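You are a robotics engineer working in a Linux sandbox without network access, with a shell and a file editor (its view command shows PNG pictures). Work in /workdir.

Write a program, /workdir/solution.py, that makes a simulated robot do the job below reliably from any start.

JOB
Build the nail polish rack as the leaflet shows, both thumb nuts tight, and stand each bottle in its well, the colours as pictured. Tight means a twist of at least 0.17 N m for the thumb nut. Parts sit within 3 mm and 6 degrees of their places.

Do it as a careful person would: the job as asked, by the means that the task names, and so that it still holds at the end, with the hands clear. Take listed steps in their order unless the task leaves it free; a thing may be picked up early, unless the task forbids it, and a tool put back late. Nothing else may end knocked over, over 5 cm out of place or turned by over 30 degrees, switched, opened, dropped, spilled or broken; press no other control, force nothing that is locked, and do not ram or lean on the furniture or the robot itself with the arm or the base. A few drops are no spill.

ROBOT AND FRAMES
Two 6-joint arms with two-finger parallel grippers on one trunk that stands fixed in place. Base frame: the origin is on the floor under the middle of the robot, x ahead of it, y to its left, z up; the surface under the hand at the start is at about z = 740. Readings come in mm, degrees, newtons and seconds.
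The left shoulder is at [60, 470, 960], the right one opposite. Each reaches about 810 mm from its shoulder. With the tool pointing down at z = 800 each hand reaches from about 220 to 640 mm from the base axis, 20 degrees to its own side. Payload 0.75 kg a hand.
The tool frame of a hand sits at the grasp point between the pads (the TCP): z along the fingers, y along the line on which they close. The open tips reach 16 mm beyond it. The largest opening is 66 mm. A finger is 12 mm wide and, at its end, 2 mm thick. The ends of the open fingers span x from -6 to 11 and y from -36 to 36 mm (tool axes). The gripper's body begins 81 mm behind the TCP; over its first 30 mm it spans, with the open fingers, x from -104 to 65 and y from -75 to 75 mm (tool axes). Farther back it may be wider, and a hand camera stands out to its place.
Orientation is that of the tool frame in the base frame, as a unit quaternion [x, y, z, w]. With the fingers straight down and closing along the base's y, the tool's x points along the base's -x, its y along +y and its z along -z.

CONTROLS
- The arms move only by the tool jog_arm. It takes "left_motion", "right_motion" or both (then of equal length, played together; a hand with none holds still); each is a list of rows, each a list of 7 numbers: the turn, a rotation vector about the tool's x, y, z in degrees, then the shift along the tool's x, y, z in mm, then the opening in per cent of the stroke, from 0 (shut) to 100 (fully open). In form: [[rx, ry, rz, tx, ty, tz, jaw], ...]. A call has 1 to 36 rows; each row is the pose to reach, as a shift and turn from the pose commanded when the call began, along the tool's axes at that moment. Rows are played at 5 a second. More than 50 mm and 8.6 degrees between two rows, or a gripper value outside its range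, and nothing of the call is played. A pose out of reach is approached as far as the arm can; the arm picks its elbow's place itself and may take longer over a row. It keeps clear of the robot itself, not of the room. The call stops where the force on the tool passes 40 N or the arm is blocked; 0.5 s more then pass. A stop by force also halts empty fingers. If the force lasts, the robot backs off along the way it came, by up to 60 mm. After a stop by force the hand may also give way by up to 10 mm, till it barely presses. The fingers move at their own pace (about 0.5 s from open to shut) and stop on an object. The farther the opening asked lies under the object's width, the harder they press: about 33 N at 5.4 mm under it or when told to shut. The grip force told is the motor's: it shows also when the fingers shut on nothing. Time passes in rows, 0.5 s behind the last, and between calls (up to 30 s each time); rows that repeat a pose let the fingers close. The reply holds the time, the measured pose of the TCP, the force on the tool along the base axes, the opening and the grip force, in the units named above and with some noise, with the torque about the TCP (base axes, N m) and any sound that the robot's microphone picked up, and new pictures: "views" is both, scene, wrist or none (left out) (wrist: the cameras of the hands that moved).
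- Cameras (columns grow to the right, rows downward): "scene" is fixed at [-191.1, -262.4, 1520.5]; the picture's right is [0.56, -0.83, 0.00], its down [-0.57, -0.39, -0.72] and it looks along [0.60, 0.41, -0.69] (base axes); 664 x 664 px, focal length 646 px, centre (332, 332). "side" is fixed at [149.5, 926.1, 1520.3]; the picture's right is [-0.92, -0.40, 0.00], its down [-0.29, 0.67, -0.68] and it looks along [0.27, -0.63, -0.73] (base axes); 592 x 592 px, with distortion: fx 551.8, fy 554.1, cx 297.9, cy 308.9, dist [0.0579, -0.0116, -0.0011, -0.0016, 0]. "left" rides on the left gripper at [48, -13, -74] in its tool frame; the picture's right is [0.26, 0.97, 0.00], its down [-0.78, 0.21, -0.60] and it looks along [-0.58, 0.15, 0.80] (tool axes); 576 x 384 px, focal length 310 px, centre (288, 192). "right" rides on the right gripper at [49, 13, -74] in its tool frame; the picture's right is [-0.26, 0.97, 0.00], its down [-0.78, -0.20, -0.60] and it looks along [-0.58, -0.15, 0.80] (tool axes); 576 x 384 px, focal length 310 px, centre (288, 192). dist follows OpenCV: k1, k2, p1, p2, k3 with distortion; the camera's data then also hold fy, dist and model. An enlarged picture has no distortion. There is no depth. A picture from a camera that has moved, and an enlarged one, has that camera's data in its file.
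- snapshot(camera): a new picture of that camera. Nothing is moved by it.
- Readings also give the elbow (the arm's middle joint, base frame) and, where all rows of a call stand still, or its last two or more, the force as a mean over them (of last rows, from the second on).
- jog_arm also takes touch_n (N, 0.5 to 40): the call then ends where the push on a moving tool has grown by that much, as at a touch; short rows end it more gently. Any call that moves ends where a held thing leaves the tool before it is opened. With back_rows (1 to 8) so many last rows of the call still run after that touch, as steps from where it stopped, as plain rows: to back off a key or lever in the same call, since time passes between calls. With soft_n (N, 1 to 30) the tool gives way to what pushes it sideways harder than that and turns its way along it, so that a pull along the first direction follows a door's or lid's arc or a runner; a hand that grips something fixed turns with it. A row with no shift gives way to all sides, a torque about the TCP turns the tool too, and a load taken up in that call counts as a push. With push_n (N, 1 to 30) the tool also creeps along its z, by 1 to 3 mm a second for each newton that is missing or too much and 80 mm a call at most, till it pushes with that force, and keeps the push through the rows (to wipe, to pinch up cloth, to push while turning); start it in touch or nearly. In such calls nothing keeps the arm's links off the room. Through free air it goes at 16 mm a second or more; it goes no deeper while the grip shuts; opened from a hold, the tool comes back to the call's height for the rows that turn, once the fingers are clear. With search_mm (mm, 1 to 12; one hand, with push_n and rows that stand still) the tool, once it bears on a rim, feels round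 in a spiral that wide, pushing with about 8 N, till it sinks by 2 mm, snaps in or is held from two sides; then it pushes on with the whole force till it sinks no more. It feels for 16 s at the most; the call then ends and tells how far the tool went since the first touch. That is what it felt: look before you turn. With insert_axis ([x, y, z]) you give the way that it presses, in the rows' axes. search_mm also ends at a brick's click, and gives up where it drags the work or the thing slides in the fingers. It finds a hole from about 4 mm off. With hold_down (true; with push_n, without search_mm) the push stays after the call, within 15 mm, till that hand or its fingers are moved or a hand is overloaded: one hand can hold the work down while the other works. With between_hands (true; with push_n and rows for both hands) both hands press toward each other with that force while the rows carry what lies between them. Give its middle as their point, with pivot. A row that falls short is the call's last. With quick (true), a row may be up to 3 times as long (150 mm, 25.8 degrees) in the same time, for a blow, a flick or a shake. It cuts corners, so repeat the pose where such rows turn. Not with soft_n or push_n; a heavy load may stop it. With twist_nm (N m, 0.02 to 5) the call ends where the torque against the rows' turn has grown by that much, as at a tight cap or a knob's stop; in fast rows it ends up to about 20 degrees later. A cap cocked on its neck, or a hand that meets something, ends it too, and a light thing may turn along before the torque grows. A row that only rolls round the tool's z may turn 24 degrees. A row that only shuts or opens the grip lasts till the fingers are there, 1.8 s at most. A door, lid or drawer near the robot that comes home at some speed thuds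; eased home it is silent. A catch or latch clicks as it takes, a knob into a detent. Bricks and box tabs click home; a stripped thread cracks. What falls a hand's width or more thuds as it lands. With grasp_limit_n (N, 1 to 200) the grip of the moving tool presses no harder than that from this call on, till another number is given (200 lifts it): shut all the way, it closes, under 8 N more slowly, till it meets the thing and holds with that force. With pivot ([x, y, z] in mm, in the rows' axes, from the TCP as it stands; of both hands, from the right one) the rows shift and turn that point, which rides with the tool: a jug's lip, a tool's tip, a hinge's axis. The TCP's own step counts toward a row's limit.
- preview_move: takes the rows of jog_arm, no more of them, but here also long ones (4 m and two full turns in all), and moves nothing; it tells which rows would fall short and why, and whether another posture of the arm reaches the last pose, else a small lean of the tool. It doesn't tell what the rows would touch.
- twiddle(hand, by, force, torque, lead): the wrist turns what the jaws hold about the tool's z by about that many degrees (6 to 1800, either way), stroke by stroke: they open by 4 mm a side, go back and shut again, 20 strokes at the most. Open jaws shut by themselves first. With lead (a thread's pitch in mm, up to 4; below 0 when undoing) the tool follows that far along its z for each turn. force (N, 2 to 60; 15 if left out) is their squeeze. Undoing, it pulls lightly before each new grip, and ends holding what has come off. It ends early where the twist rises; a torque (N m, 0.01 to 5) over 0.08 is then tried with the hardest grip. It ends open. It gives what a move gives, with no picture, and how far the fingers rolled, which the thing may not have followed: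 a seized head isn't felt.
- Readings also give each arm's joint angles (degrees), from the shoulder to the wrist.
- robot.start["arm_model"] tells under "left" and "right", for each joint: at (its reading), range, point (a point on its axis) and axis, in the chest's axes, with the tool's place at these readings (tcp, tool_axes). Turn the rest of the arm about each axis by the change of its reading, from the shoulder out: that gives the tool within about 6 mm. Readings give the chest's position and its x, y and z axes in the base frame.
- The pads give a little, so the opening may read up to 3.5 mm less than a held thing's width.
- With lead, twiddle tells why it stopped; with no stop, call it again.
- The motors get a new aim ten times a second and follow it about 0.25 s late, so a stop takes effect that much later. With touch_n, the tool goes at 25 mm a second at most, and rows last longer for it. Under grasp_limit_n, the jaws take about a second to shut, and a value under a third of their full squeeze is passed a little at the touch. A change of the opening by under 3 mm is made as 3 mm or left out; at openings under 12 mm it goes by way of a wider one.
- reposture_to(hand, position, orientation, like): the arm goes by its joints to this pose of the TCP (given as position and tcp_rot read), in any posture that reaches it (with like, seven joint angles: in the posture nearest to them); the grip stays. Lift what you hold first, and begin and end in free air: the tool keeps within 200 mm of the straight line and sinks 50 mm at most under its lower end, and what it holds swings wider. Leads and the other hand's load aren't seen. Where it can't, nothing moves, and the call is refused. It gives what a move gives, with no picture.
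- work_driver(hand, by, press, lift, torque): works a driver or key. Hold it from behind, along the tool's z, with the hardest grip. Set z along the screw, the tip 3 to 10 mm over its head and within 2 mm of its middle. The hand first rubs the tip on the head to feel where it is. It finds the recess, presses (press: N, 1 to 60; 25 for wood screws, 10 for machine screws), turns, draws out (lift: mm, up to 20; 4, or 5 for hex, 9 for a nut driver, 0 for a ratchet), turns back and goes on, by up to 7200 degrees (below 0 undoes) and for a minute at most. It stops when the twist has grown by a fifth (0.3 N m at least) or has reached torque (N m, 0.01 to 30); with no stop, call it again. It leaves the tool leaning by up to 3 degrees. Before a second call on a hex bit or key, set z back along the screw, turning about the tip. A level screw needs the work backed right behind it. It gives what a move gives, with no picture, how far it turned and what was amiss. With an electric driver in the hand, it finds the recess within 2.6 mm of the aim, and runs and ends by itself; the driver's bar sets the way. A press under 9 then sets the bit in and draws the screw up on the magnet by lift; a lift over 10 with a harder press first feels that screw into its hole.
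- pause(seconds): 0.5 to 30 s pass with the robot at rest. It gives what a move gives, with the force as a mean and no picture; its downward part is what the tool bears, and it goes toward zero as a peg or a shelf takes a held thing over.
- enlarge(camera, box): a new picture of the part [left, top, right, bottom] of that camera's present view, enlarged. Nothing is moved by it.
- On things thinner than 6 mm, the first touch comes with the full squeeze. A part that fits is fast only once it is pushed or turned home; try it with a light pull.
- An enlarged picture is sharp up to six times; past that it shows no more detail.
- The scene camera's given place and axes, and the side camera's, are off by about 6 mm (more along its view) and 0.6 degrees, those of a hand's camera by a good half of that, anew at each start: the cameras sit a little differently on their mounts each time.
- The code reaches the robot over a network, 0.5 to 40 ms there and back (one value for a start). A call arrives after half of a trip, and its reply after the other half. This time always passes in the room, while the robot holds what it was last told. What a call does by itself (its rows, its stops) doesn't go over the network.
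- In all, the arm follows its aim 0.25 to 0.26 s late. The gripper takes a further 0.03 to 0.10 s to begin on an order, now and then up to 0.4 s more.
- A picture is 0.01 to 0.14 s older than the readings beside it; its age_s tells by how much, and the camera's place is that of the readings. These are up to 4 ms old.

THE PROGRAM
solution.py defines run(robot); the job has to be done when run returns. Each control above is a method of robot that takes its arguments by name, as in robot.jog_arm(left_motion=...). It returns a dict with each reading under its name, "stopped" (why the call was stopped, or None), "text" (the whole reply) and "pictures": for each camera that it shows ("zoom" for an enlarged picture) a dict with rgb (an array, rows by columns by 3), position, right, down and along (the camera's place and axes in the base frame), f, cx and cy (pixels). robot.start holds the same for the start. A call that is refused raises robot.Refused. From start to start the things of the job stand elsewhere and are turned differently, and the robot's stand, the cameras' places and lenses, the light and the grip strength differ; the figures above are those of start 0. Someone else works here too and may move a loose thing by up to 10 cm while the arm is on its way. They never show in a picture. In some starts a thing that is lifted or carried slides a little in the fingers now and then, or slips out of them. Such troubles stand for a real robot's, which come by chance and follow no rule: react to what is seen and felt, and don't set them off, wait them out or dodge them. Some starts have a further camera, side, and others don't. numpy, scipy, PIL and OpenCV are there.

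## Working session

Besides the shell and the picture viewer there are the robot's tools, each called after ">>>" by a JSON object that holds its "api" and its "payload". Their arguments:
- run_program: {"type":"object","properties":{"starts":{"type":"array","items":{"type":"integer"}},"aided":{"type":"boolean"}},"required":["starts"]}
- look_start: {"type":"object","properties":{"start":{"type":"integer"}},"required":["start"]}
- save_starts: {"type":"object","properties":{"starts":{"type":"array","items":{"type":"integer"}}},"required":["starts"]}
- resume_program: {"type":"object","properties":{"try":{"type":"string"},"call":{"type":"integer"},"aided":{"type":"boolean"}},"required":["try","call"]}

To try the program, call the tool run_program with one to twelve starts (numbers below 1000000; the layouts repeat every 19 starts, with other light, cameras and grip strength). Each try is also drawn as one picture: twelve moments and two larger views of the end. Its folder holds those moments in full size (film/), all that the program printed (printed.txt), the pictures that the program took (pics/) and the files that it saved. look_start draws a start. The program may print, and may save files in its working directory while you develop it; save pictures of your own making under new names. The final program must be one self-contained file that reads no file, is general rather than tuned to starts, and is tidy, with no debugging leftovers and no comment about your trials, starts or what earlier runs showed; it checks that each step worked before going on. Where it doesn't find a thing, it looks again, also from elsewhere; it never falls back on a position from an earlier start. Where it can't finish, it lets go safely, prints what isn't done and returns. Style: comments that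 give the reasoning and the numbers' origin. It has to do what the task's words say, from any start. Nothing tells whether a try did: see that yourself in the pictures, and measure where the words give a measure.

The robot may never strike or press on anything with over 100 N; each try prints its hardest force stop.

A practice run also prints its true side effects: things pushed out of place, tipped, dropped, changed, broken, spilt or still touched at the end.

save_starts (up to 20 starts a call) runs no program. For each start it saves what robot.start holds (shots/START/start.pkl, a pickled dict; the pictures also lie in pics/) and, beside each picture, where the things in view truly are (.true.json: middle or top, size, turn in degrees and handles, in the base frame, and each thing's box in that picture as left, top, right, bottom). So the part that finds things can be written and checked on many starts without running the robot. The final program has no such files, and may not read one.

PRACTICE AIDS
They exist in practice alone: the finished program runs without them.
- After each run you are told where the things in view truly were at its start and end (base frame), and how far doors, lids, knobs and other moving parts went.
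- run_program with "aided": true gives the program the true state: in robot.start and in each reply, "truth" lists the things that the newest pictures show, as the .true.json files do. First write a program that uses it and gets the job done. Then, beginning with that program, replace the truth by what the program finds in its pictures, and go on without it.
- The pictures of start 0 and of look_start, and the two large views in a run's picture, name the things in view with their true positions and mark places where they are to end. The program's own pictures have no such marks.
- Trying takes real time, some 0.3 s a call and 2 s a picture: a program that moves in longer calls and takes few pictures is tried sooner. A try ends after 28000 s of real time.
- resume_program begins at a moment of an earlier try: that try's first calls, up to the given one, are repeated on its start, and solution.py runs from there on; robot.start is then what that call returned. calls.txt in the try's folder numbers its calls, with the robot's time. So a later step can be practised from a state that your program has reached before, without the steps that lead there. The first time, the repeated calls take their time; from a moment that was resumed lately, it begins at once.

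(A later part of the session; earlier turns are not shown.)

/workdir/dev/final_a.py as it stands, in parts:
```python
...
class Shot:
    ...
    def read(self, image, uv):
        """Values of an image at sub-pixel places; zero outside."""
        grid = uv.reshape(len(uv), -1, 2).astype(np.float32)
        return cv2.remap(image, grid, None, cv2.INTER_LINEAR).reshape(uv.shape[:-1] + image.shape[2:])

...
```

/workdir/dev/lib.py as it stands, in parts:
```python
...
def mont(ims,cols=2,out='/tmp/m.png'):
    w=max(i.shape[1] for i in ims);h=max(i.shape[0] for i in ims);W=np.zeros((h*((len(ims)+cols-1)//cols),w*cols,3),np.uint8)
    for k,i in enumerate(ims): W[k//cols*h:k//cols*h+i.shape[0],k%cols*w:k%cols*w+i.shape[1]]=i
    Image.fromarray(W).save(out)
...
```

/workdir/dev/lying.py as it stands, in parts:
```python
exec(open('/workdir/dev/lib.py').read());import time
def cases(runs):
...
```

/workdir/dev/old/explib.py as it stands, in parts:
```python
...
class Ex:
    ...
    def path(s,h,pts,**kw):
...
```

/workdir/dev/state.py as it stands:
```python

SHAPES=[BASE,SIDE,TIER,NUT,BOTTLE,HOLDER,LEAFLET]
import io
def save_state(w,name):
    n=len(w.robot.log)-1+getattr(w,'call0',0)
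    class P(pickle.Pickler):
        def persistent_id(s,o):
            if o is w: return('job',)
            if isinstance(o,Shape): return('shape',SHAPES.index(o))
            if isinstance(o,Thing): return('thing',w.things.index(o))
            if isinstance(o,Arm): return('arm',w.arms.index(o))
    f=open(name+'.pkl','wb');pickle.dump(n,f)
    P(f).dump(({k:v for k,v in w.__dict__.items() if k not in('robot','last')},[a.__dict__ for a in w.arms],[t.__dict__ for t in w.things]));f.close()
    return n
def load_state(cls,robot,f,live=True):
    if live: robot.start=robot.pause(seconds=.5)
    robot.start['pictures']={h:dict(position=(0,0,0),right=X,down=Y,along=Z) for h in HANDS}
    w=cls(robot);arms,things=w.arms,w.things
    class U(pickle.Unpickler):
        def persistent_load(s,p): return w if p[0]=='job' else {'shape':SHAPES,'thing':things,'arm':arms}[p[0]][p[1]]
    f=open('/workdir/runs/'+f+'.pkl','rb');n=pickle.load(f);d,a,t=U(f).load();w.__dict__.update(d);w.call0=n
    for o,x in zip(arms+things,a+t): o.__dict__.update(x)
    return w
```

>>> {"api": "run_program", "payload": {"starts": [135,138,140,142,144,147,151,152,155,160,164,168]}}

```text
start 135: the program ran to its end; ended at 1235 s after 598 calls; force stops 0; side effects: none; picture: runs/038_start135/film.png
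truly, at the start (base frame, mm): rack base middle [461.0, 119.0, 751.0], turned 99.0 degrees; stepped rack side middle [437.0, 433.0, 804.0], turned -70.0 degrees; rack tier middle [291.0, 380.0, 749.0], turned 74.0 degrees; stepped rack side middle [459.0, 371.0, 804.0], turned -70.0 degrees; rack tier middle [349.0, 568.0, 749.0], turned -163.0 degrees; red nail polish middle [384.0, -212.0, 779.0], turned -94.0 degrees; pink nail polish middle [444.0, -224.0, 779.0], turned -105.0 degrees; white nail polish middle [588.0, -70.0, 779.0], turned -34.0 degrees; orange nail polish middle [516.0, -161.0, 779.0], turned 85.0 degrees; yellow nail polish middle [309.0, -58.0, 779.0], turned -30.0 degrees; green nail polish middle [388.0, -56.0, 779.0], turned 9.0 degrees; blue nail polish middle [512.0, -60.0, 779.0], turned -87.0 degrees; purple nail polish middle [261.0, -309.0, 779.0], turned 5.0 degrees; black nail polish middle [329.0, -191.0, 779.0], turned 142.0 degrees; thumb nut middle [606.0, 125.0, 746.0], turned 157.0 degrees; thumb nut middle [285.0, 217.0, 746.0], turned 78.0 degrees
truly, at the end (base frame, mm): rack base middle [423.0, 143.0, 751.0], turned 100.0 degrees; stepped rack side middle [419.0, 46.0, 808.0], turned 100.0 degrees; rack tier middle [378.0, 135.0, 847.0], turned 101.0 degrees; stepped rack side middle [385.0, 232.0, 808.0], turned 100.0 degrees; rack tier middle [425.0, 144.0, 801.0], turned 100.0 degrees; red nail polish middle [488.0, 104.0, 791.0], turned 7.0 degrees; pink nail polish middle [480.0, 152.0, 791.0], turned 10.0 degrees; white nail polish middle [470.0, 202.0, 791.0], turned 81.0 degrees; orange nail polish middle [434.0, 94.0, 839.0], turned -175.0 degrees; yellow nail polish middle [426.0, 144.0, 839.0], turned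 -109.0 degrees; green nail polish middle [416.0, 192.0, 839.0], turned -100.0 degrees; blue nail polish middle [387.0, 86.0, 885.0], turned -61.0 degrees; purple nail polish middle [378.0, 135.0, 885.0], turned 30.0 degrees; black nail polish middle [370.0, 184.0, 885.0], turned 168.0 degrees; thumb nut middle [362.0, 228.0, 862.0], turned 130.0 degrees; thumb nut middle [395.0, 41.0, 862.0], turned 157.0 degrees
The rack is built, both nuts are tight and all bottles are in their wells.

start 138: the program ran to its end; ended at 1071 s after 571 calls; force stops 0; side effects: none; picture: runs/038_start138/film.png
truly, at the start (base frame, mm): rack base middle [403.0, 100.0, 751.0], turned -90.0 degrees; stepped rack side middle [496.0, 341.0, 804.0], turned -90.0 degrees; rack tier middle [299.0, 386.0, 749.0], turned 11.0 degrees; stepped rack side middle [495.0, 275.0, 804.0], turned -90.0 degrees; rack tier middle [419.0, 527.0, 749.0], turned 29.0 degrees; red nail polish middle [454.0, -218.0, 779.0], turned -2.0 degrees; pink nail polish middle [531.0, -90.0, 779.0], turned 92.0 degrees; white nail polish middle [321.0, -101.0, 779.0], turned 134.0 degrees; orange nail polish middle [255.0, -53.0, 779.0], turned 62.0 degrees; yellow nail polish middle [386.0, -236.0, 779.0], turned 55.0 degrees; green nail polish middle [406.0, -108.0, 779.0], turned -51.0 degrees; blue nail polish middle [526.0, -272.0, 779.0], turned -15.0 degrees; purple nail polish middle [357.0, -314.0, 779.0], turned 71.0 degrees; black nail polish middle [250.0, 32.0, 779.0], turned 167.0 degrees; thumb nut middle [261.0, 157.0, 746.0], turned 177.0 degrees; thumb nut middle [285.0, 279.0, 746.0], turned 9.0 degrees
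truly, at the end (base frame, mm): rack base middle [308.0, 100.0, 751.0], turned -89.0 degrees; stepped rack side middle [327.0, 195.0, 808.0], turned -89.0 degrees; rack tier middle [354.0, 100.0, 847.0], turned -89.0 degrees; stepped rack side middle [332.0, 5.0, 808.0], turned -89.0 degrees; rack tier middle [306.0, 100.0, 801.0], turned -89.0 degrees; red nail polish middle [251.0, 149.0, 791.0], turned 29.0 degrees; pink nail polish middle [251.0, 99.0, 791.0], turned 109.0 degrees; white nail polish middle [253.0, 49.0, 791.0], turned -120.0 degrees; orange nail polish middle [305.0, 150.0, 839.0], turned 123.0 degrees; yellow nail polish middle [306.0, 101.0, 839.0], turned 56.0 degrees; green nail polish middle [307.0, 50.0, 839.0], turned -65.0 degrees; blue nail polish middle [353.0, 151.0, 885.0], turned -120.0 degrees; purple nail polish middle [354.0, 100.0, 885.0], turned -33.0 degrees; black nail polish middle [355.0, 51.0, 885.0], turned 153.0 degrees; thumb nut middle [356.0, 6.0, 862.0], turned 4.0 degrees; thumb nut middle [351.0, 196.0, 862.0], turned -51.0 degrees
The rack is built, both nuts are tight and all bottles are in their wells.

start 140: the program ran to its end; ended at 1252 s after 646 calls; force stops 0; side effects: none; picture: runs/038_start140/film.png
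truly, at the start (base frame, mm): rack base middle [464.0, -63.0, 751.0], turned 176.0 degrees; stepped rack side middle [592.0, 248.0, 804.0], turned -97.0 degrees; rack tier middle [470.0, 325.0, 749.0], turned 0.0 degrees; stepped rack side middle [584.0, 183.0, 804.0], turned -97.0 degrees; rack tier middle [520.0, 481.0, 749.0], turned 69.0 degrees; red nail polish middle [643.0, 10.0, 779.0], turned -42.0 degrees; pink nail polish middle [633.0, -298.0, 779.0], turned 161.0 degrees; white nail polish middle [671.0, -210.0, 779.0], turned 31.0 degrees; orange nail polish middle [520.0, -428.0, 779.0], turned -145.0 degrees; yellow nail polish middle [691.0, -301.0, 779.0], turned -113.0 degrees; green nail polish middle [433.0, -366.0, 779.0], turned 93.0 degrees; blue nail polish middle [430.0, -209.0, 779.0], turned -81.0 degrees; purple nail polish middle [428.0, -289.0, 779.0], turned -174.0 degrees; black nail polish middle [602.0, -222.0, 779.0], turned -56.0 degrees; thumb nut middle [480.0, 128.0, 746.0], turned 20.0 degrees; thumb nut middle [297.0, 29.0, 746.0], turned 128.0 degrees
truly, at the end (base frame, mm): rack base middle [369.0, 152.0, 751.0], turned 174.0 degrees; stepped rack side middle [461.0, 120.0, 808.0], turned 174.0 degrees; rack tier middle [364.0, 107.0, 847.0], turned -6.0 degrees; stepped rack side middle [273.0, 142.0, 808.0], turned 173.0 degrees; rack tier middle [369.0, 155.0, 801.0], turned -6.0 degrees; red nail polish middle [426.0, 203.0, 791.0], turned 177.0 degrees; pink nail polish middle [376.0, 208.0, 791.0], turned 5.0 degrees; white nail polish middle [325.0, 214.0, 791.0], turned -140.0 degrees; orange nail polish middle [418.0, 150.0, 839.0], turned -106.0 degrees; yellow nail polish middle [370.0, 155.0, 839.0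], turned -75.0 degrees; green nail polish middle [319.0, 162.0, 839.0], turned 116.0 degrees; blue nail polish middle [413.0, 102.0, 885.0], turned -42.0 degrees; purple nail polish middle [364.0, 108.0, 885.0], turned -135.0 degrees; black nail polish middle [313.0, 113.0, 885.0], turned -17.0 degrees; thumb nut middle [270.0, 118.0, 862.0], turned -24.0 degrees; thumb nut middle [458.0, 96.0, 862.0], turned 131.0 degrees
The rack is built, both nuts are tight and all bottles are in their wells.

start 142: the program ran to its end; ended at 1170 s after 627 calls; force stops 0; side effects: none; picture: runs/038_start142/film.png
truly, at the start (base frame, mm): rack base middle [430.0, -10.0, 751.0], turned -80.0 degrees; stepped rack side middle [518.0, 236.0, 804.0], turned -84.0 degrees; rack tier middle [396.0, 325.0, 749.0], turned 12.0 degrees; stepped rack side middle [525.0, 170.0, 804.0], turned -84.0 degrees; rack tier middle [495.0, 500.0, 749.0], turned -33.0 degrees; red nail polish middle [367.0, -175.0, 779.0], turned 126.0 degrees; pink nail polish middle [249.0, -219.0, 779.0], turned 158.0 degrees; white nail polish middle [569.0, -237.0, 779.0], turned -77.0 degrees; orange nail polish middle [461.0, -293.0, 779.0], turned -38.0 degrees; yellow nail polish middle [462.0, -510.0, 779.0], turned -113.0 degrees; green nail polish middle [575.0, -419.0, 779.0], turned -5.0 degrees; blue nail polish middle [334.0, -339.0, 779.0], turned 29.0 degrees; purple nail polish middle [279.0, 20.0, 779.0], turned -107.0 degrees; black nail polish middle [314.0, -258.0, 779.0], turned -79.0 degrees; thumb nut middle [609.0, 53.0, 746.0], turned 89.0 degrees; thumb nut middle [319.0, 246.0, 746.0], turned 125.0 degrees
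truly, at the end (base frame, mm): rack base middle [319.0, 118.0, 751.0], turned -81.0 degrees; stepped rack side middle [326.0, 216.0, 808.0], turned -81.0 degrees; rack tier middle [317.0, 118.0, 801.0], turned -81.0 degrees; stepped rack side middle [355.0, 28.0, 808.0], turned -82.0 degrees; rack tier middle [364.0, 125.0, 847.0], turned -81.0 degrees; red nail polish middle [255.0, 159.0, 791.0], turned 150.0 degrees; pink nail polish middle [264.0, 109.0, 791.0], turned 168.0 degrees; white nail polish middle [271.0, 61.0, 791.0], turned -52.0 degrees; orange nail polish middle [309.0, 167.0, 839.0], turned 46.0 degrees; yellow nail polish middle [317.0, 117.0, 839.0], turned -58.0 degrees; green nail polish middle [324.0, 68.0, 839.0], turned 34.0 degrees; blue nail polish middle [357.0, 175.0, 885.0], turned 69.0 degrees; purple nail polish middle [364.0, 125.0, 885.0], turned -98.0 degrees; black nail polish middle [371.0, 76.0, 885.0], turned -69.0 degrees; thumb nut middle [378.0, 31.0, 862.0], turned -16.0 degrees; thumb nut middle [349.0, 219.0, 862.0], turned 110.0 degrees
The rack is built, both nuts are tight and all bottles are in their wells.

start 144: the program ran to its end; ended at 1188 s after 615 calls; force stops 0; side effects: none; picture: runs/038_start144/film.png
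truly, at the start (base frame, mm): rack base middle [535.0, 14.0, 751.0], turned -38.0 degrees; stepped rack side middle [554.0, 276.0, 804.0], turned -97.0 degrees; rack tier middle [511.0, 370.0, 749.0], turned -170.0 degrees; stepped rack side middle [546.0, 210.0, 804.0], turned -97.0 degrees; rack tier middle [399.0, 503.0, 749.0], turned -162.0 degrees; red nail polish middle [467.0, -265.0, 779.0], turned -100.0 degrees; pink nail polish middle [578.0, -221.0, 779.0], turned -1.0 degrees; white nail polish middle [652.0, -215.0, 779.0], turned -179.0 degrees; orange nail polish middle [416.0, -353.0, 779.0], turned 4.0 degrees; yellow nail polish middle [547.0, -316.0, 779.0], turned 153.0 degrees; green nail polish middle [387.0, -167.0, 779.0], turned -73.0 degrees; blue nail polish middle [701.0, -322.0, 779.0], turned 90.0 degrees; purple nail polish middle [485.0, -370.0, 779.0], turned -6.0 degrees; black nail polish middle [345.0, -262.0, 779.0], turned 151.0 degrees; thumb nut middle [313.0, -74.0, 746.0], turned -5.0 degrees; thumb nut middle [431.0, 188.0, 746.0], turned 179.0 degrees
truly, at the end (base frame, mm): rack base middle [389.0, 124.0, 751.0], turned -27.0 degrees; stepped rack side middle [313.0, 186.0, 808.0], turned -27.0 degrees; rack tier middle [409.0, 165.0, 847.0], turned 154.0 degrees; stepped rack side middle [483.0, 101.0, 808.0], turned -27.0 degrees; rack tier middle [387.0, 123.0, 801.0], turned 154.0 degrees; red nail polish middle [319.0, 96.0, 791.0], turned -67.0 degrees; pink nail polish middle [363.0, 75.0, 791.0], turned 31.0 degrees; white nail polish middle [409.0, 52.0, 791.0], turned -146.0 degrees; orange nail polish middle [343.0, 144.0, 839.0], turned 7.0 degrees; yellow nail polish middle [388.0, 123.0, 839.0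], turned 157.0 degrees; green nail polish middle [432.0, 100.0, 839.0], turned -99.0 degrees; blue nail polish middle [365.0, 187.0, 885.0], turned 153.0 degrees; purple nail polish middle [409.0, 164.0, 885.0], turned 57.0 degrees; black nail polish middle [454.0, 143.0, 885.0], turned -161.0 degrees; thumb nut middle [494.0, 123.0, 862.0], turned -10.0 degrees; thumb nut middle [324.0, 207.0, 862.0], turned 24.0 degrees
The rack is built, both nuts are tight and all bottles are in their wells.

start 147: the program ran to its end; ended at 1126 s after 567 calls; force stops 0; side effects: none; picture: runs/038_start147/film.png
truly, at the start (base frame, mm): rack base middle [580.0, -22.0, 751.0], turned 92.0 degrees; stepped rack side middle [621.0, 215.0, 804.0], turned -86.0 degrees; rack tier middle [493.0, 305.0, 749.0], turned 8.0 degrees; stepped rack side middle [625.0, 149.0, 804.0], turned -86.0 degrees; rack tier middle [362.0, 112.0, 749.0], turned -73.0 degrees; red nail polish middle [439.0, -254.0, 779.0], turned -37.0 degrees; pink nail polish middle [463.0, -365.0, 779.0], turned -174.0 degrees; white nail polish middle [548.0, -356.0, 779.0], turned -168.0 degrees; orange nail polish middle [470.0, -497.0, 779.0], turned -166.0 degrees; yellow nail polish middle [318.0, -51.0, 779.0], turned 81.0 degrees; green nail polish middle [339.0, -200.0, 779.0], turned -111.0 degrees; blue nail polish middle [609.0, -374.0, 779.0], turned 164.0 degrees; purple nail polish middle [289.0, -327.0, 779.0], turned -27.0 degrees; black nail polish middle [641.0, -238.0, 779.0], turned 59.0 degrees; thumb nut middle [454.0, 89.0, 746.0], turned -38.0 degrees; thumb nut middle [422.0, -36.0, 746.0], turned -55.0 degrees
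truly, at the end (base frame, mm): rack base middle [335.0, 47.0, 751.0], turned 85.0 degrees; stepped rack side middle [306.0, -46.0, 808.0], turned 85.0 degrees; rack tier middle [290.0, 51.0, 847.0], turned -94.0 degrees; stepped rack side middle [321.0, 143.0, 808.0], turned 85.0 degrees; rack tier middle [337.0, 47.0, 801.0], turned -94.0 degrees; red nail polish middle [388.0, -7.0, 791.0], turned -86.0 degrees; pink nail polish middle [391.0, 43.0, 791.0], turned -89.0 degrees; white nail polish middle [395.0, 93.0, 791.0], turned -112.0 degrees; orange nail polish middle [334.0, -2.0, 839.0], turned -169.0 degrees; yellow nail polish middle [337.0, 47.0, 839.0], turned 152.0 degrees; green nail polish middle [341.0, 97.0, 839.0], turned -54.0 degrees; blue nail polish middle [286.0, 2.0, 885.0], turned -142.0 degrees; purple nail polish middle [290.0, 51.0, 885.0], turned 14.0 degrees; black nail polish middle [293.0, 100.0, 885.0], turned 115.0 degrees; thumb nut middle [297.0, 145.0, 862.0], turned 25.0 degrees; thumb nut middle [282.0, -44.0, 862.0], turned 9.0 degrees
The rack is built, both nuts are tight and all bottles are in their wells.

start 151: the program ran to its end; ended at 1977 s after 877 calls; force stops 0; side effects: rack yellow on the floor; picture: runs/038_start151/film.png
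truly, at the start (base frame, mm): rack base middle [502.0, 0.0, 751.0], turned -90.0 degrees; stepped rack side middle [557.0, 242.0, 804.0], turned -101.0 degrees; rack tier middle [632.0, 410.0, 749.0], turned 87.0 degrees; stepped rack side middle [544.0, 177.0, 804.0], turned -101.0 degrees; rack tier middle [495.0, 458.0, 749.0], turned 94.0 degrees; red nail polish middle [656.0, -72.0, 779.0], turned -73.0 degrees; pink nail polish middle [589.0, -289.0, 779.0], turned -39.0 degrees; white nail polish middle [355.0, 78.0, 779.0], turned 162.0 degrees; orange nail polish middle [495.0, -358.0, 779.0], turned -178.0 degrees; yellow nail polish middle [295.0, -242.0, 779.0], turned -17.0 degrees; green nail polish middle [486.0, -234.0, 779.0], turned -13.0 degrees; blue nail polish middle [390.0, -353.0, 779.0], turned 37.0 degrees; purple nail polish middle [542.0, -189.0, 779.0], turned 155.0 degrees; black nail polish middle [651.0, -11.0, 779.0], turned 177.0 degrees; thumb nut middle [312.0, 166.0, 746.0], turned -8.0 degrees; thumb nut middle [334.0, -9.0, 746.0], turned -69.0 degrees
truly, at the end (base frame, mm): rack base middle [342.0, 130.0, 751.0], turned -91.0 degrees; stepped rack side middle [365.0, 225.0, 808.0], turned -91.0 degrees; rack tier middle [388.0, 129.0, 847.0], turned 89.0 degrees; stepped rack side middle [362.0, 35.0, 808.0], turned -91.0 degrees; rack tier middle [339.0, 130.0, 801.0], turned 89.0 degrees; red nail polish middle [335.0, -37.0, 755.0], turned 61.0 degrees; pink nail polish middle [285.0, 131.0, 791.0], turned 20.0 degrees; white nail polish middle [284.0, 82.0, 791.0], turned -169.0 degrees; orange nail polish middle [341.0, 180.0, 839.0], turned -88.0 degrees; yellow nail polish middle [451.0, 27.0, 15.0], turned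 -123.0 degrees; green nail polish middle [339.0, 80.0, 839.0], turned 1.0 degrees; blue nail polish middle [388.0, 179.0, 885.0], turned 111.0 degrees; purple nail polish middle [389.0, 129.0, 885.0], turned -146.0 degrees; black nail polish middle [388.0, 78.0, 885.0], turned -34.0 degrees; thumb nut middle [386.0, 35.0, 862.0], turned -176.0 degrees; thumb nut middle [389.0, 224.0, 862.0], turned -65.0 degrees
990 s: the left arm was stopped: stopped in row 5 (left hand): the held thing left the tool; the commanded pose is now the measured one
1121 s: not to be seen: yellow bottle
1274 s: not to be seen: yellow bottle
1439 s: the yellow bottle is not where it was
1566 s: not to be seen: yellow bottle
1721 s: not to be seen: yellow bottle
1854 s: the red bottle is not where it was
1866 s: the red bottle is out of reach
1866 s: the red bottle is out of reach
1866 s: the red bottle is out of reach
1866 s: the red bottle is out of reach
1866 s: the red bottle is out of reach
Not done: yellow bottle, red bottle.

start 152: the program ran to its end; ended at 924 s after 495 calls; force stops 0; side effects: none; picture: runs/038_start152/film.png
truly, at the start (base frame, mm): rack base middle [346.0, 21.0, 751.0], turned 7.0 degrees; stepped rack side middle [362.0, 339.0, 804.0], turned -107.0 degrees; rack tier middle [432.0, 644.0, 749.0], turned 16.0 degrees; stepped rack side middle [342.0, 276.0, 804.0], turned -107.0 degrees; rack tier middle [461.0, 505.0, 749.0], turned -166.0 degrees; red nail polish middle [475.0, -173.0, 779.0], turned -106.0 degrees; pink nail polish middle [378.0, -121.0, 779.0], turned 0.0 degrees; white nail polish middle [237.0, 217.0, 779.0], turned 38.0 degrees; orange nail polish middle [336.0, -194.0, 779.0], turned 9.0 degrees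; yellow nail polish middle [431.0, -241.0, 779.0], turned 22.0 degrees; green nail polish middle [595.0, -163.0, 779.0], turned 95.0 degrees; blue nail polish middle [458.0, -118.0, 779.0], turned 22.0 degrees; purple nail polish middle [538.0, -57.0, 779.0], turned 121.0 degrees; black nail polish middle [587.0, 47.0, 779.0], turned -43.0 degrees; thumb nut middle [398.0, 158.0, 746.0], turned 147.0 degrees; thumb nut middle [350.0, 159.0, 746.0], turned 74.0 degrees
truly, at the end (base frame, mm): rack base middle [346.0, 21.0, 751.0], turned 7.0 degrees; stepped rack side middle [249.0, 30.0, 808.0], turned 7.0 degrees; rack tier middle [346.0, 19.0, 801.0], turned 8.0 degrees; stepped rack side middle [437.0, 55.0, 808.0], turned 7.0 degrees; rack tier middle [339.0, 67.0, 847.0], turned -172.0 degrees; red nail polish middle [303.0, -41.0, 791.0], turned 127.0 degrees; pink nail polish middle [352.0, -34.0, 791.0], turned -143.0 degrees; white nail polish middle [403.0, -29.0, 791.0], turned 30.0 degrees; orange nail polish middle [297.0, 13.0, 839.0], turned 46.0 degrees; yellow nail polish middle [346.0, 20.0, 839.0], turned 60.0 degrees; green nail polish middle [395.0, 26.0, 839.0], turned 147.0 degrees; blue nail polish middle [289.0, 60.0, 885.0], turned 30.0 degrees; purple nail polish middle [340.0, 67.0, 885.0], turned 159.0 degrees; black nail polish middle [389.0, 74.0, 885.0], turned -51.0 degrees; thumb nut middle [434.0, 79.0, 862.0], turned -49.0 degrees; thumb nut middle [246.0, 54.0, 862.0], turned -134.0 degrees
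233 s: the tier is not where it was
The rack is built, both nuts are tight and all bottles are in their wells.

start 155: the program ran to its end; ended at 1215 s after 622 calls; force stops 0; side effects: none; picture: runs/038_start155/film.png
truly, at the start (base frame, mm): rack base middle [517.0, 84.0, 751.0], turned 93.0 degrees; stepped rack side middle [441.0, 339.0, 804.0], turned -83.0 degrees; rack tier middle [624.0, 585.0, 749.0], turned -159.0 degrees; stepped rack side middle [449.0, 274.0, 804.0], turned -83.0 degrees; rack tier middle [529.0, 413.0, 749.0], turned 175.0 degrees; red nail polish middle [337.0, -265.0, 779.0], turned -57.0 degrees; pink nail polish middle [483.0, -253.0, 779.0], turned -7.0 degrees; white nail polish middle [463.0, -191.0, 779.0], turned 44.0 degrees; orange nail polish middle [685.0, -181.0, 779.0], turned 119.0 degrees; yellow nail polish middle [654.0, 185.0, 779.0], turned 143.0 degrees; green nail polish middle [557.0, -284.0, 779.0], turned -150.0 degrees; blue nail polish middle [308.0, -19.0, 779.0], turned -49.0 degrees; purple nail polish middle [462.0, -128.0, 779.0], turned -85.0 degrees; black nail polish middle [647.0, 124.0, 779.0], turned -12.0 degrees; thumb nut middle [377.0, 198.0, 746.0], turned 7.0 degrees; thumb nut middle [285.0, 319.0, 746.0], turned 159.0 degrees
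truly, at the end (base frame, mm): rack base middle [343.0, 86.0, 751.0], turned 94.0 degrees; stepped rack side middle [329.0, -10.0, 808.0], turned 94.0 degrees; rack tier middle [298.0, 82.0, 847.0], turned 94.0 degrees; stepped rack side middle [315.0, 178.0, 808.0], turned 94.0 degrees; rack tier middle [346.0, 86.0, 801.0], turned 94.0 degrees; red nail polish middle [402.0, 40.0, 791.0], turned 22.0 degrees; pink nail polish middle [399.0, 89.0, 791.0], turned -29.0 degrees; white nail polish middle [396.0, 139.0, 791.0], turned 4.0 degrees; orange nail polish middle [350.0, 37.0, 839.0], turned -163.0 degrees; yellow nail polish middle [346.0, 85.0, 839.0], turned 27.0 degrees; green nail polish middle [342.0, 135.0, 839.0], turned 155.0 degrees; blue nail polish middle [302.0, 32.0, 885.0], turned -45.0 degrees; purple nail polish middle [298.0, 82.0, 885.0], turned -44.0 degrees; black nail polish middle [294.0, 133.0, 885.0], turned -52.0 degrees; thumb nut middle [291.0, 177.0, 862.0], turned 8.0 degrees; thumb nut middle [305.0, -12.0, 862.0], turned 112.0 degrees
1052 s: the right arm was stopped: stopped in row 1 (right hand): the held thing left the tool; the commanded pose is now the measured one
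The rack is built, both nuts are tight and all bottles are in their wells.

start 160: the program ran to its end; ended at 1110 s after 576 calls; force stops 0; side effects: none; picture: runs/038_start160/film.png
truly, at the start (base frame, mm): rack base middle [444.0, 66.0, 751.0], turned -91.0 degrees; stepped rack side middle [624.0, 412.0, 804.0], turned -88.0 degrees; rack tier middle [419.0, 457.0, 749.0], turned 16.0 degrees; stepped rack side middle [626.0, 346.0, 804.0], turned -88.0 degrees; rack tier middle [543.0, 649.0, 749.0], turned -141.0 degrees; red nail polish middle [316.0, -286.0, 779.0], turned 175.0 degrees; pink nail polish middle [534.0, -95.0, 779.0], turned -27.0 degrees; white nail polish middle [612.0, 196.0, 779.0], turned -10.0 degrees; orange nail polish middle [661.0, -278.0, 779.0], turned 170.0 degrees; yellow nail polish middle [531.0, -192.0, 779.0], turned -29.0 degrees; green nail polish middle [465.0, -283.0, 779.0], turned 147.0 degrees; blue nail polish middle [620.0, 28.0, 779.0], turned 135.0 degrees; purple nail polish middle [649.0, -132.0, 779.0], turned -117.0 degrees; black nail polish middle [396.0, -212.0, 779.0], turned 2.0 degrees; thumb nut middle [380.0, 300.0, 746.0], turned 139.0 degrees; thumb nut middle [475.0, 298.0, 746.0], turned 35.0 degrees
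truly, at the end (base frame, mm): rack base middle [345.0, 128.0, 751.0], turned -90.0 degrees; stepped rack side middle [367.0, 223.0, 808.0], turned -90.0 degrees; rack tier middle [343.0, 128.0, 801.0], turned -90.0 degrees; stepped rack side middle [367.0, 33.0, 808.0], turned -90.0 degrees; rack tier middle [391.0, 127.0, 847.0], turned 90.0 degrees; red nail polish middle [289.0, 178.0, 791.0], turned -140.0 degrees; pink nail polish middle [288.0, 127.0, 791.0], turned -11.0 degrees; white nail polish middle [289.0, 78.0, 791.0], turned -40.0 degrees; orange nail polish middle [343.0, 178.0, 839.0], turned -100.0 degrees; yellow nail polish middle [343.0, 127.0, 839.0], turned 47.0 degrees; green nail polish middle [343.0, 77.0, 839.0], turned 163.0 degrees; blue nail polish middle [391.0, 178.0, 885.0], turned 45.0 degrees; purple nail polish middle [392.0, 127.0, 885.0], turned -57.0 degrees; black nail polish middle [392.0, 78.0, 885.0], turned 32.0 degrees; thumb nut middle [391.0, 33.0, 862.0], turned -63.0 degrees; thumb nut middle [391.0, 223.0, 862.0], turned 35.0 degrees
297 s: the thumb nut is not where it was
The rack is built, both nuts are tight and all bottles are in their wells.

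start 164: the program ran to its end; ended at 999 s after 506 calls; force stops 0; side effects: none; picture: runs/038_start164/film.png
truly, at the start (base frame, mm): rack base middle [344.0, 20.0, 751.0], turned -121.0 degrees; stepped rack side middle [410.0, 286.0, 804.0], turned -88.0 degrees; rack tier middle [301.0, 361.0, 749.0], turned 6.0 degrees; stepped rack side middle [413.0, 220.0, 804.0], turned -88.0 degrees; rack tier middle [352.0, 505.0, 749.0], turned 139.0 degrees; red nail polish middle [241.0, -311.0, 779.0], turned -41.0 degrees; pink nail polish middle [486.0, -402.0, 779.0], turned -57.0 degrees; white nail polish middle [392.0, -237.0, 779.0], turned 24.0 degrees; orange nail polish middle [238.0, -208.0, 779.0], turned -34.0 degrees; yellow nail polish middle [283.0, -436.0, 779.0], turned -107.0 degrees; green nail polish middle [342.0, -166.0, 779.0], turned -41.0 degrees; blue nail polish middle [457.0, -311.0, 779.0], turned 14.0 degrees; purple nail polish middle [683.0, -292.0, 779.0], turned 46.0 degrees; black nail polish middle [467.0, -153.0, 779.0], turned 174.0 degrees; thumb nut middle [521.0, 96.0, 746.0], turned -83.0 degrees; thumb nut middle [568.0, 246.0, 746.0], turned 145.0 degrees
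truly, at the end (base frame, mm): rack base middle [343.0, 20.0, 751.0], turned -121.0 degrees; stepped rack side middle [410.0, 91.0, 808.0], turned -121.0 degrees; rack tier middle [341.0, 22.0, 801.0], turned -120.0 degrees; stepped rack side middle [314.0, -72.0, 808.0], turned -121.0 degrees; rack tier middle [382.0, -3.0, 847.0], turned 60.0 degrees; red nail polish middle [320.0, 93.0, 791.0], turned 18.0 degrees; pink nail polish middle [295.0, 50.0, 791.0], turned 48.0 degrees; white nail polish middle [269.0, 7.0, 791.0], turned 128.0 degrees; orange nail polish middle [366.0, 65.0, 839.0], turned -4.0 degrees; yellow nail polish middle [341.0, 22.0, 839.0], turned -137.0 degrees; green nail polish middle [315.0, -21.0, 839.0], turned 49.0 degrees; blue nail polish middle [408.0, 40.0, 885.0], turned 58.0 degrees; purple nail polish middle [383.0, -3.0, 885.0], turned 91.0 degrees; black nail polish middle [358.0, -46.0, 885.0], turned -171.0 degrees; thumb nut middle [334.0, -84.0, 862.0], turned 44.0 degrees; thumb nut middle [430.0, 78.0, 862.0], turned 110.0 degrees
646 s: the purple bottle is not where it was
The rack is built, both nuts are tight and all bottles are in their wells.

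start 168: the program ran to its end; ended at 1414 s after 721 calls; force stops 0; side effects: none; picture: runs/038_start168/film.png
truly, at the start (base frame, mm): rack base middle [482.0, 79.0, 751.0], turned -87.0 degrees; stepped rack side middle [500.0, 298.0, 804.0], turned -90.0 degrees; rack tier middle [488.0, 367.0, 749.0], turned -5.0 degrees; stepped rack side middle [500.0, 232.0, 804.0], turned -90.0 degrees; rack tier middle [437.0, 508.0, 749.0], turned 44.0 degrees; red nail polish middle [252.0, 122.0, 779.0], turned -121.0 degrees; pink nail polish middle [490.0, -138.0, 779.0], turned -144.0 degrees; white nail polish middle [606.0, -299.0, 779.0], turned -172.0 degrees; orange nail polish middle [301.0, -129.0, 779.0], turned 168.0 degrees; yellow nail polish middle [306.0, -344.0, 779.0], turned -33.0 degrees; green nail polish middle [318.0, -34.0, 779.0], turned 27.0 degrees; blue nail polish middle [428.0, -128.0, 779.0], turned 73.0 degrees; purple nail polish middle [349.0, 84.0, 779.0], turned -159.0 degrees; black nail polish middle [493.0, -318.0, 779.0], turned 51.0 degrees; thumb nut middle [406.0, 306.0, 746.0], turned -101.0 degrees; thumb nut middle [316.0, 267.0, 746.0], turned 138.0 degrees
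truly, at the end (base frame, mm): rack base middle [304.0, 118.0, 751.0], turned -90.0 degrees; stepped rack side middle [325.0, 213.0, 808.0], turned -90.0 degrees; rack tier middle [350.0, 118.0, 847.0], turned -90.0 degrees; stepped rack side middle [326.0, 23.0, 808.0], turned -90.0 degrees; rack tier middle [301.0, 118.0, 801.0], turned -90.0 degrees; red nail polish middle [247.0, 168.0, 791.0], turned 136.0 degrees; pink nail polish middle [247.0, 118.0, 791.0], turned -113.0 degrees; white nail polish middle [247.0, 68.0, 791.0], turned -142.0 degrees; orange nail polish middle [301.0, 168.0, 839.0], turned -147.0 degrees; yellow nail polish middle [302.0, 117.0, 839.0], turned 58.0 degrees; green nail polish middle [302.0, 68.0, 839.0], turned 13.0 degrees; blue nail polish middle [349.0, 168.0, 885.0], turned 119.0 degrees; purple nail polish middle [351.0, 118.0, 885.0], turned -144.0 degrees; black nail polish middle [350.0, 68.0, 885.0], turned 96.0 degrees; thumb nut middle [349.0, 213.0, 862.0], turned -138.0 degrees; thumb nut middle [350.0, 23.0, 862.0], turned 19.0 degrees
805 s: the fingers have missed the nut
The rack is built, both nuts are tight and all bottles are in their wells.
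```

View /workdir/runs/038_start151/film.png

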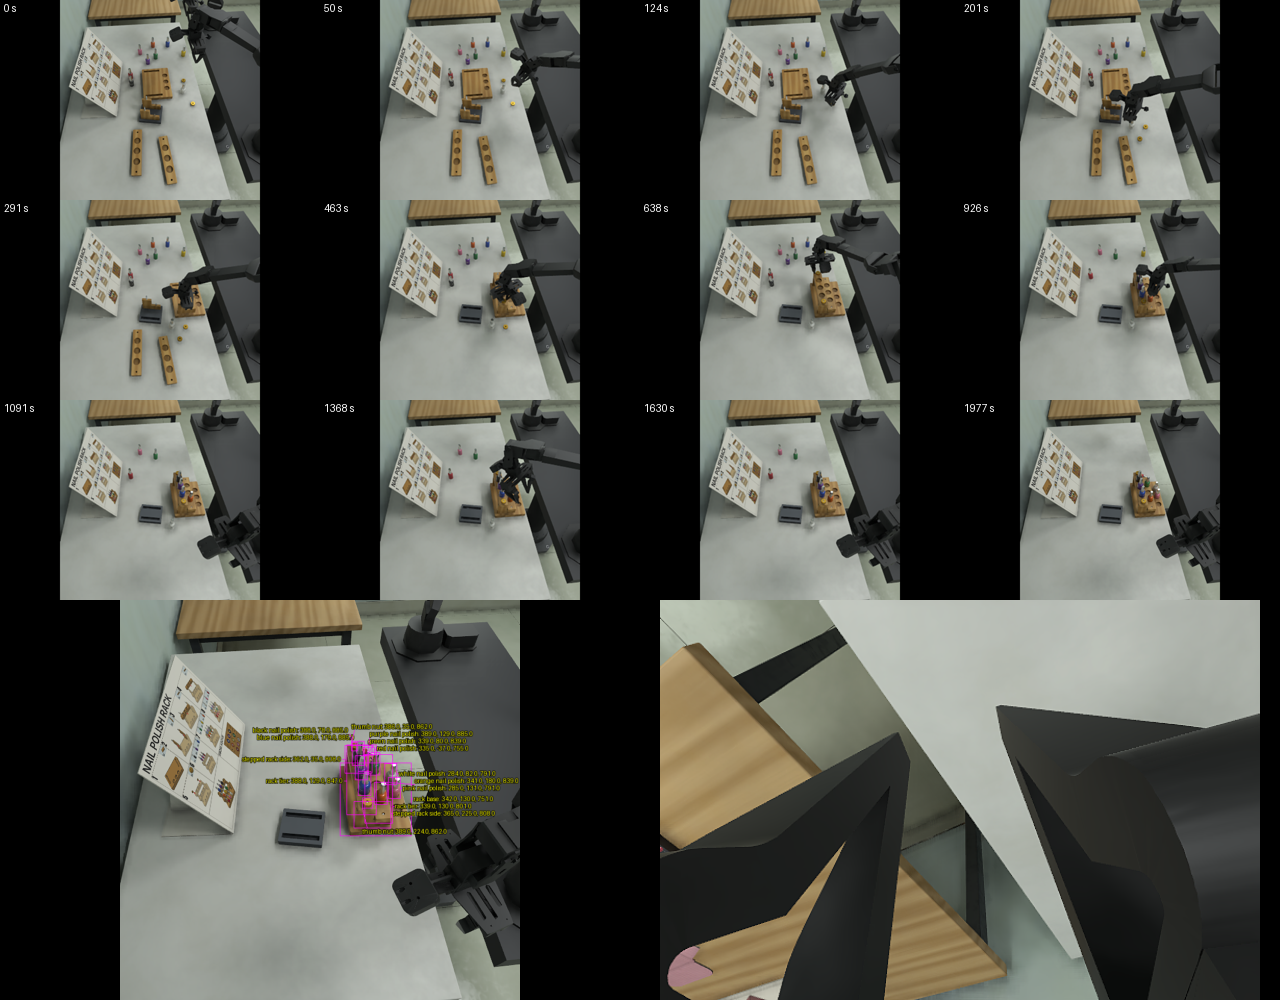

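```bash
cd /workdir; ls runs/038_start151; ls runs/038_start151/pics | tr '\n' ' ' | cut -c1-3000; echo; awk '{print}' runs/038_start151/calls.txt | sed -n '480,530p' | cut -c1-200
```

```text
calls.txt
film
film.png
pics
printed.txt
solution.py
000_left.json 000_left.png 000_right.json 000_right.png 000_scene.json 000_scene.png 000_side.json 000_side.png 006_right.json 006_right.png 009_right.json 009_right.png 011_right.json 011_right.png 013_right.json 013_right.png 017_left.json 017_left.png 020_left.json 020_left.png 022_left.json 022_left.png 025_left.json 025_left.png 027_left.json 027_left.png 030_left.json 030_left.png 033_left.json 033_left.png 035_left.json 035_left.png 038_left.json 038_left.png 040_left.json 040_left.png 043_left.json 043_left.png 047_right.json 047_right.png 050_right.json 050_right.png 052_right.json 052_right.png 055_right.json 055_right.png 057_right.json 057_right.png 061_left.json 061_left.png 070_left.json 070_left.png 078_left.json 078_left.png 086_left.json 086_left.png 095_left.json 095_left.png 102_left.json 102_left.png 110_left.json 110_left.png 116_left.json 116_left.png 118_left.json 118_left.png 120_left.json 120_left.png 122_left.json 122_left.png 125_left.json 125_left.png 127_left.json 127_left.png 132_left.json 132_left.png 135_left.json 135_left.png 137_left.json 137_left.png 139_left.json 139_left.png 141_left.json 141_left.png 144_left.json 144_left.png 146_left.json 146_left.png 155_left.json 155_left.png 165_left.json 165_left.png 170_left.json 170_left.png 172_left.json 172_left.png 179_left.json 179_left.png 185_left.json 185_left.png 191_left.json 191_left.png 193_left.json 193_left.png 200_left.json 200_left.png 207_left.json 207_left.png 212_left.json 212_left.png 215_left.json 215_left.png 221_left.json 221_left.png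 224_left.json 224_left.png 230_left.json 230_left.png 232_left.json 232_left.png 238_left.json 238_left.png 245_left.json 245_left.png 291_left.json 291_left.png 294_left.json 294_left.png 301_left.json 301_left.png 304_left.json 304_left.png 365_left.json 365_left.png 369_right.json 369_right.png 376_right.json 376_right.png 385_left.json 385_left.png 394_left.json 394_left.png 399_left.json 399_left.png 404_left.json 404_left.png 407_right.json 407_right.png 413_right.json 413_right.png 422_left.json 422_left.png 428_left.json 428_left.png 434_left.json 434_left.png 439_left.json 439_left.png 443_right.json 443_right.png 456_right.json 456_right.png 465_left.json 465_left.png 472_left.json 472_left.png 479_left.json 479_left.png 484_left.json 484_left.png 487_right.json 487_right.png 494_right.json 494_right.png 502_left.json 502_left.png 509_left.json 509_left.png 522_left.json 522_left.png 528_left.json 528_left.png 531_right.json 531_right.png 538_right.json 538_right.png 547_left.json 547_left.png 563_right.json 563_right.png 565_right.json 565_right.png 568_right.json 568_right.png 570_right.json 570_right.png 572_right.json 572_right.png 574_right.json 574_right.png 576_right.json 576_right.png 579_left.json 579_left.png 581_left.json 581_left.png 583_left.json 583_left.png 585_left.json 585_left.png 587_left.json 587_left.png 589_left.json 589_left.png 593_right.json 593_right.png 595_right.json 595_right.p

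480 943.2 s jog_arm
481 947.8 s jog_arm
482 947.8 s snapshot
483 949.2 s jog_arm
484 950.8 s jog_arm
485 951.7 s jog_arm
486 952.8 s jog_arm
487 954.2 s jog_arm
488 957.2 s jog_arm
489 957.2 s snapshot
490 958.8 s jog_arm
491 960.5 s jog_arm
492 961.4 s jog_arm
493 962.5 s jog_arm
494 964.5 s jog_arm
495 970.0 s jog_arm
496 976.1 s jog_arm
497 976.2 s snapshot
498 977.6 s jog_arm
499 979.2 s jog_arm
500 980.1 s jog_arm
501 981.4 s jog_arm
502 982.6 s jog_arm
503 983.9 s jog_arm
504 985.0 s jog_arm
505 986.2 s jog_arm
506 987.5 s jog_arm
507 989.5 s jog_arm
508 990.6 s jog_arm
509 993.0 s jog_arm
510 993.8 s reposture_to
511 998.3 s jog_arm
512 1002.6 s jog_arm
513 1002.7 s snapshot
514 1012.8 s jog_arm
515 1012.8 s snapshot
516 1028.0 s jog_arm
517 1028.0 s snapshot
518 1043.3 s jog_arm
519 1043.4 s snapshot
520 1045.5 s jog_arm
521 1045.5 s snapshot
522 1048.3 s jog_arm
523 1048.3 s snapshot
524 1050.4 s jog_arm
525 1050.5 s snapshot
526 1053.0 s jog_arm
527 1057.3 s jog_arm
528 1057.4 s snapshot
529 1059.5 s jog_arm
530 1059.5 s snapshot
```

```bash
cd /workdir; python3 - <<'E'
exec(open('dev/lib.py').read())
fs=sorted(glob.glob('runs/038_start151/pics/*.png'),key=lambda f:int(os.path.basename(f).split('_')[0]))[4:]
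calls=[l.split() for l in open('runs/038_start151/calls.txt')]
sn=[c for c in calls if 'snapshot' in c[-1]]
print(len(fs),len(sn))
m={f:c for f,c in zip(fs,sn)}
sel=[f for f in fs if 955<float(m[f][1])<1030]+[f for f in fs if 1800<float(m[f][1])<1870]
ims=[]
for f in sel:
    im=np.array(Image.open(f).convert('RGB'));cv2.putText(im,os.path.basename(f)+' '+m[f][0]+' '+m[f][1],(5,20),0,.6,(255,0,0),2);ims.append(im)
print([ (os.path.basename(f),m[f][:2]) for f in sel])
mont(ims[:12],3)
E
```

```text
229 229
[('538_right.png', ['489', '957.2']), ('547_left.png', ['497', '976.2']), ('563_right.png', ['513', '1002.7']), ('565_right.png', ['515', '1012.8']), ('568_right.png', ['517', '1028.0']), ('857_right.png', ['797', '1806.0']), ('863_right.png', ['802', '1811.4']), ('865_right.png', ['804', '1817.6']), ('873_right.png', ['812', '1832.0']), ('881_left.png', ['820', '1854.3']), ('885_right.png', ['824', '1866.2'])]
```

View /tmp/m.png

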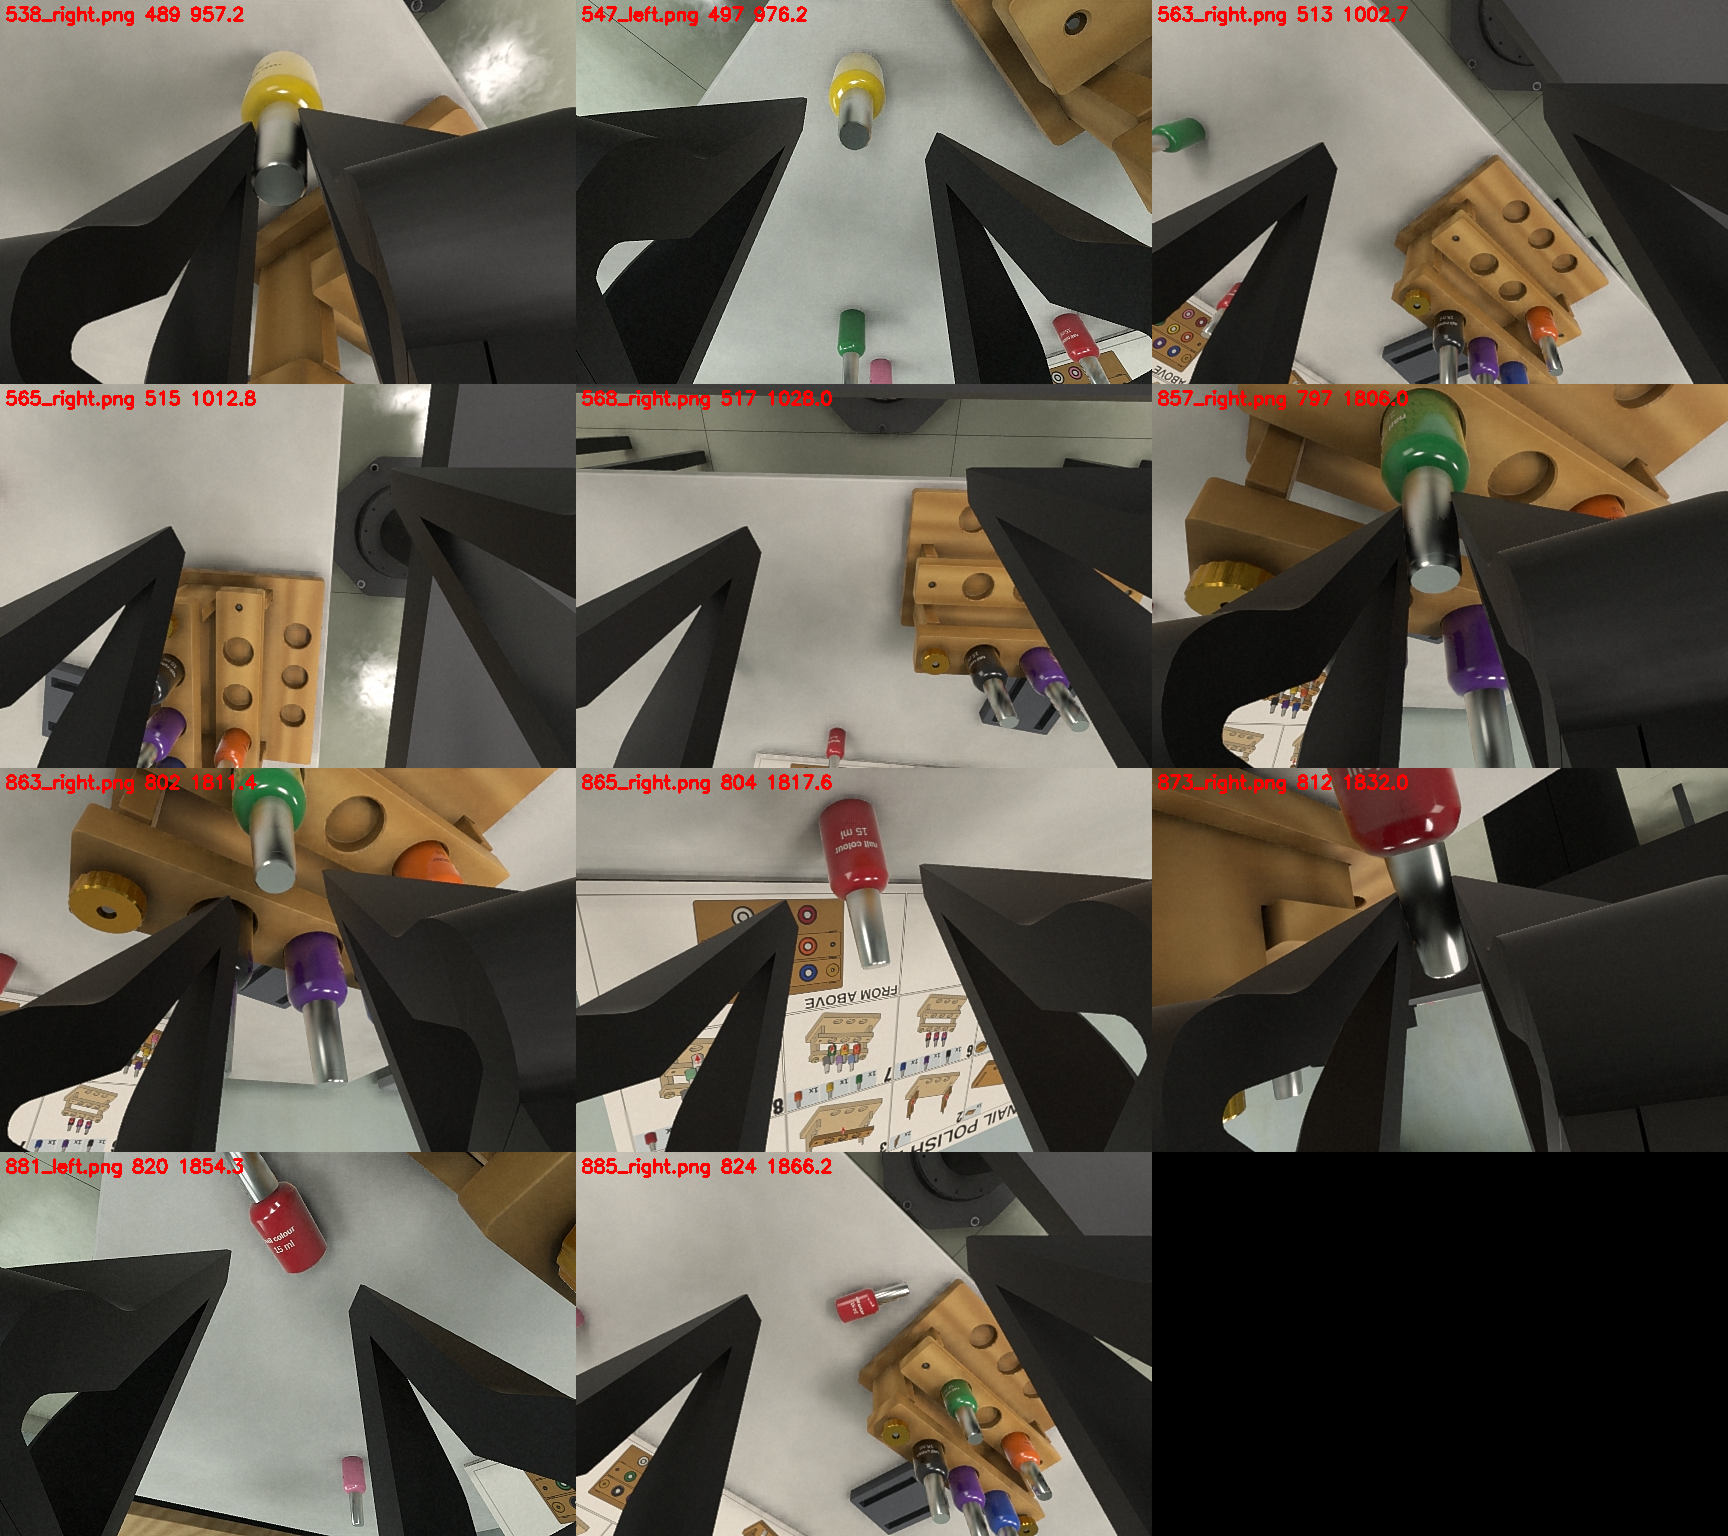

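```bash
cd /workdir; sed -n '800,828p' runs/038_start151/calls.txt; cat > solution.py <<'E'
def run(robot):
    print({k: v for k, v in robot.start.items() if k.startswith('right')})
    r = robot.snapshot(camera='right')
    r = robot.snapshot(camera='scene')
    for t in r.get('truth', []):
        if 'red' in t['name']:
            print(t)
E
```

```text
800 1809.4 s jog_arm
801 1811.4 s jog_arm
802 1811.4 s snapshot
803 1817.5 s jog_arm
804 1817.6 s snapshot
805 1819.3 s jog_arm
806 1820.8 s jog_arm
807 1822.2 s jog_arm
808 1823.3 s jog_arm
809 1824.4 s jog_arm
810 1825.8 s jog_arm
811 1832.0 s jog_arm
812 1832.0 s snapshot
813 1835.1 s jog_arm
814 1837.0 s jog_arm
815 1838.0 s jog_arm
816 1839.1 s jog_arm
817 1841.0 s jog_arm
818 1848.1 s jog_arm
819 1854.2 s jog_arm
820 1854.3 s snapshot
821 1856.7 s jog_arm
822 1862.1 s jog_arm
823 1866.2 s jog_arm
824 1866.2 s snapshot
825 1885.8 s jog_arm
826 1885.8 s snapshot
827 1887.3 s jog_arm
828 1888.8 s jog_arm
```

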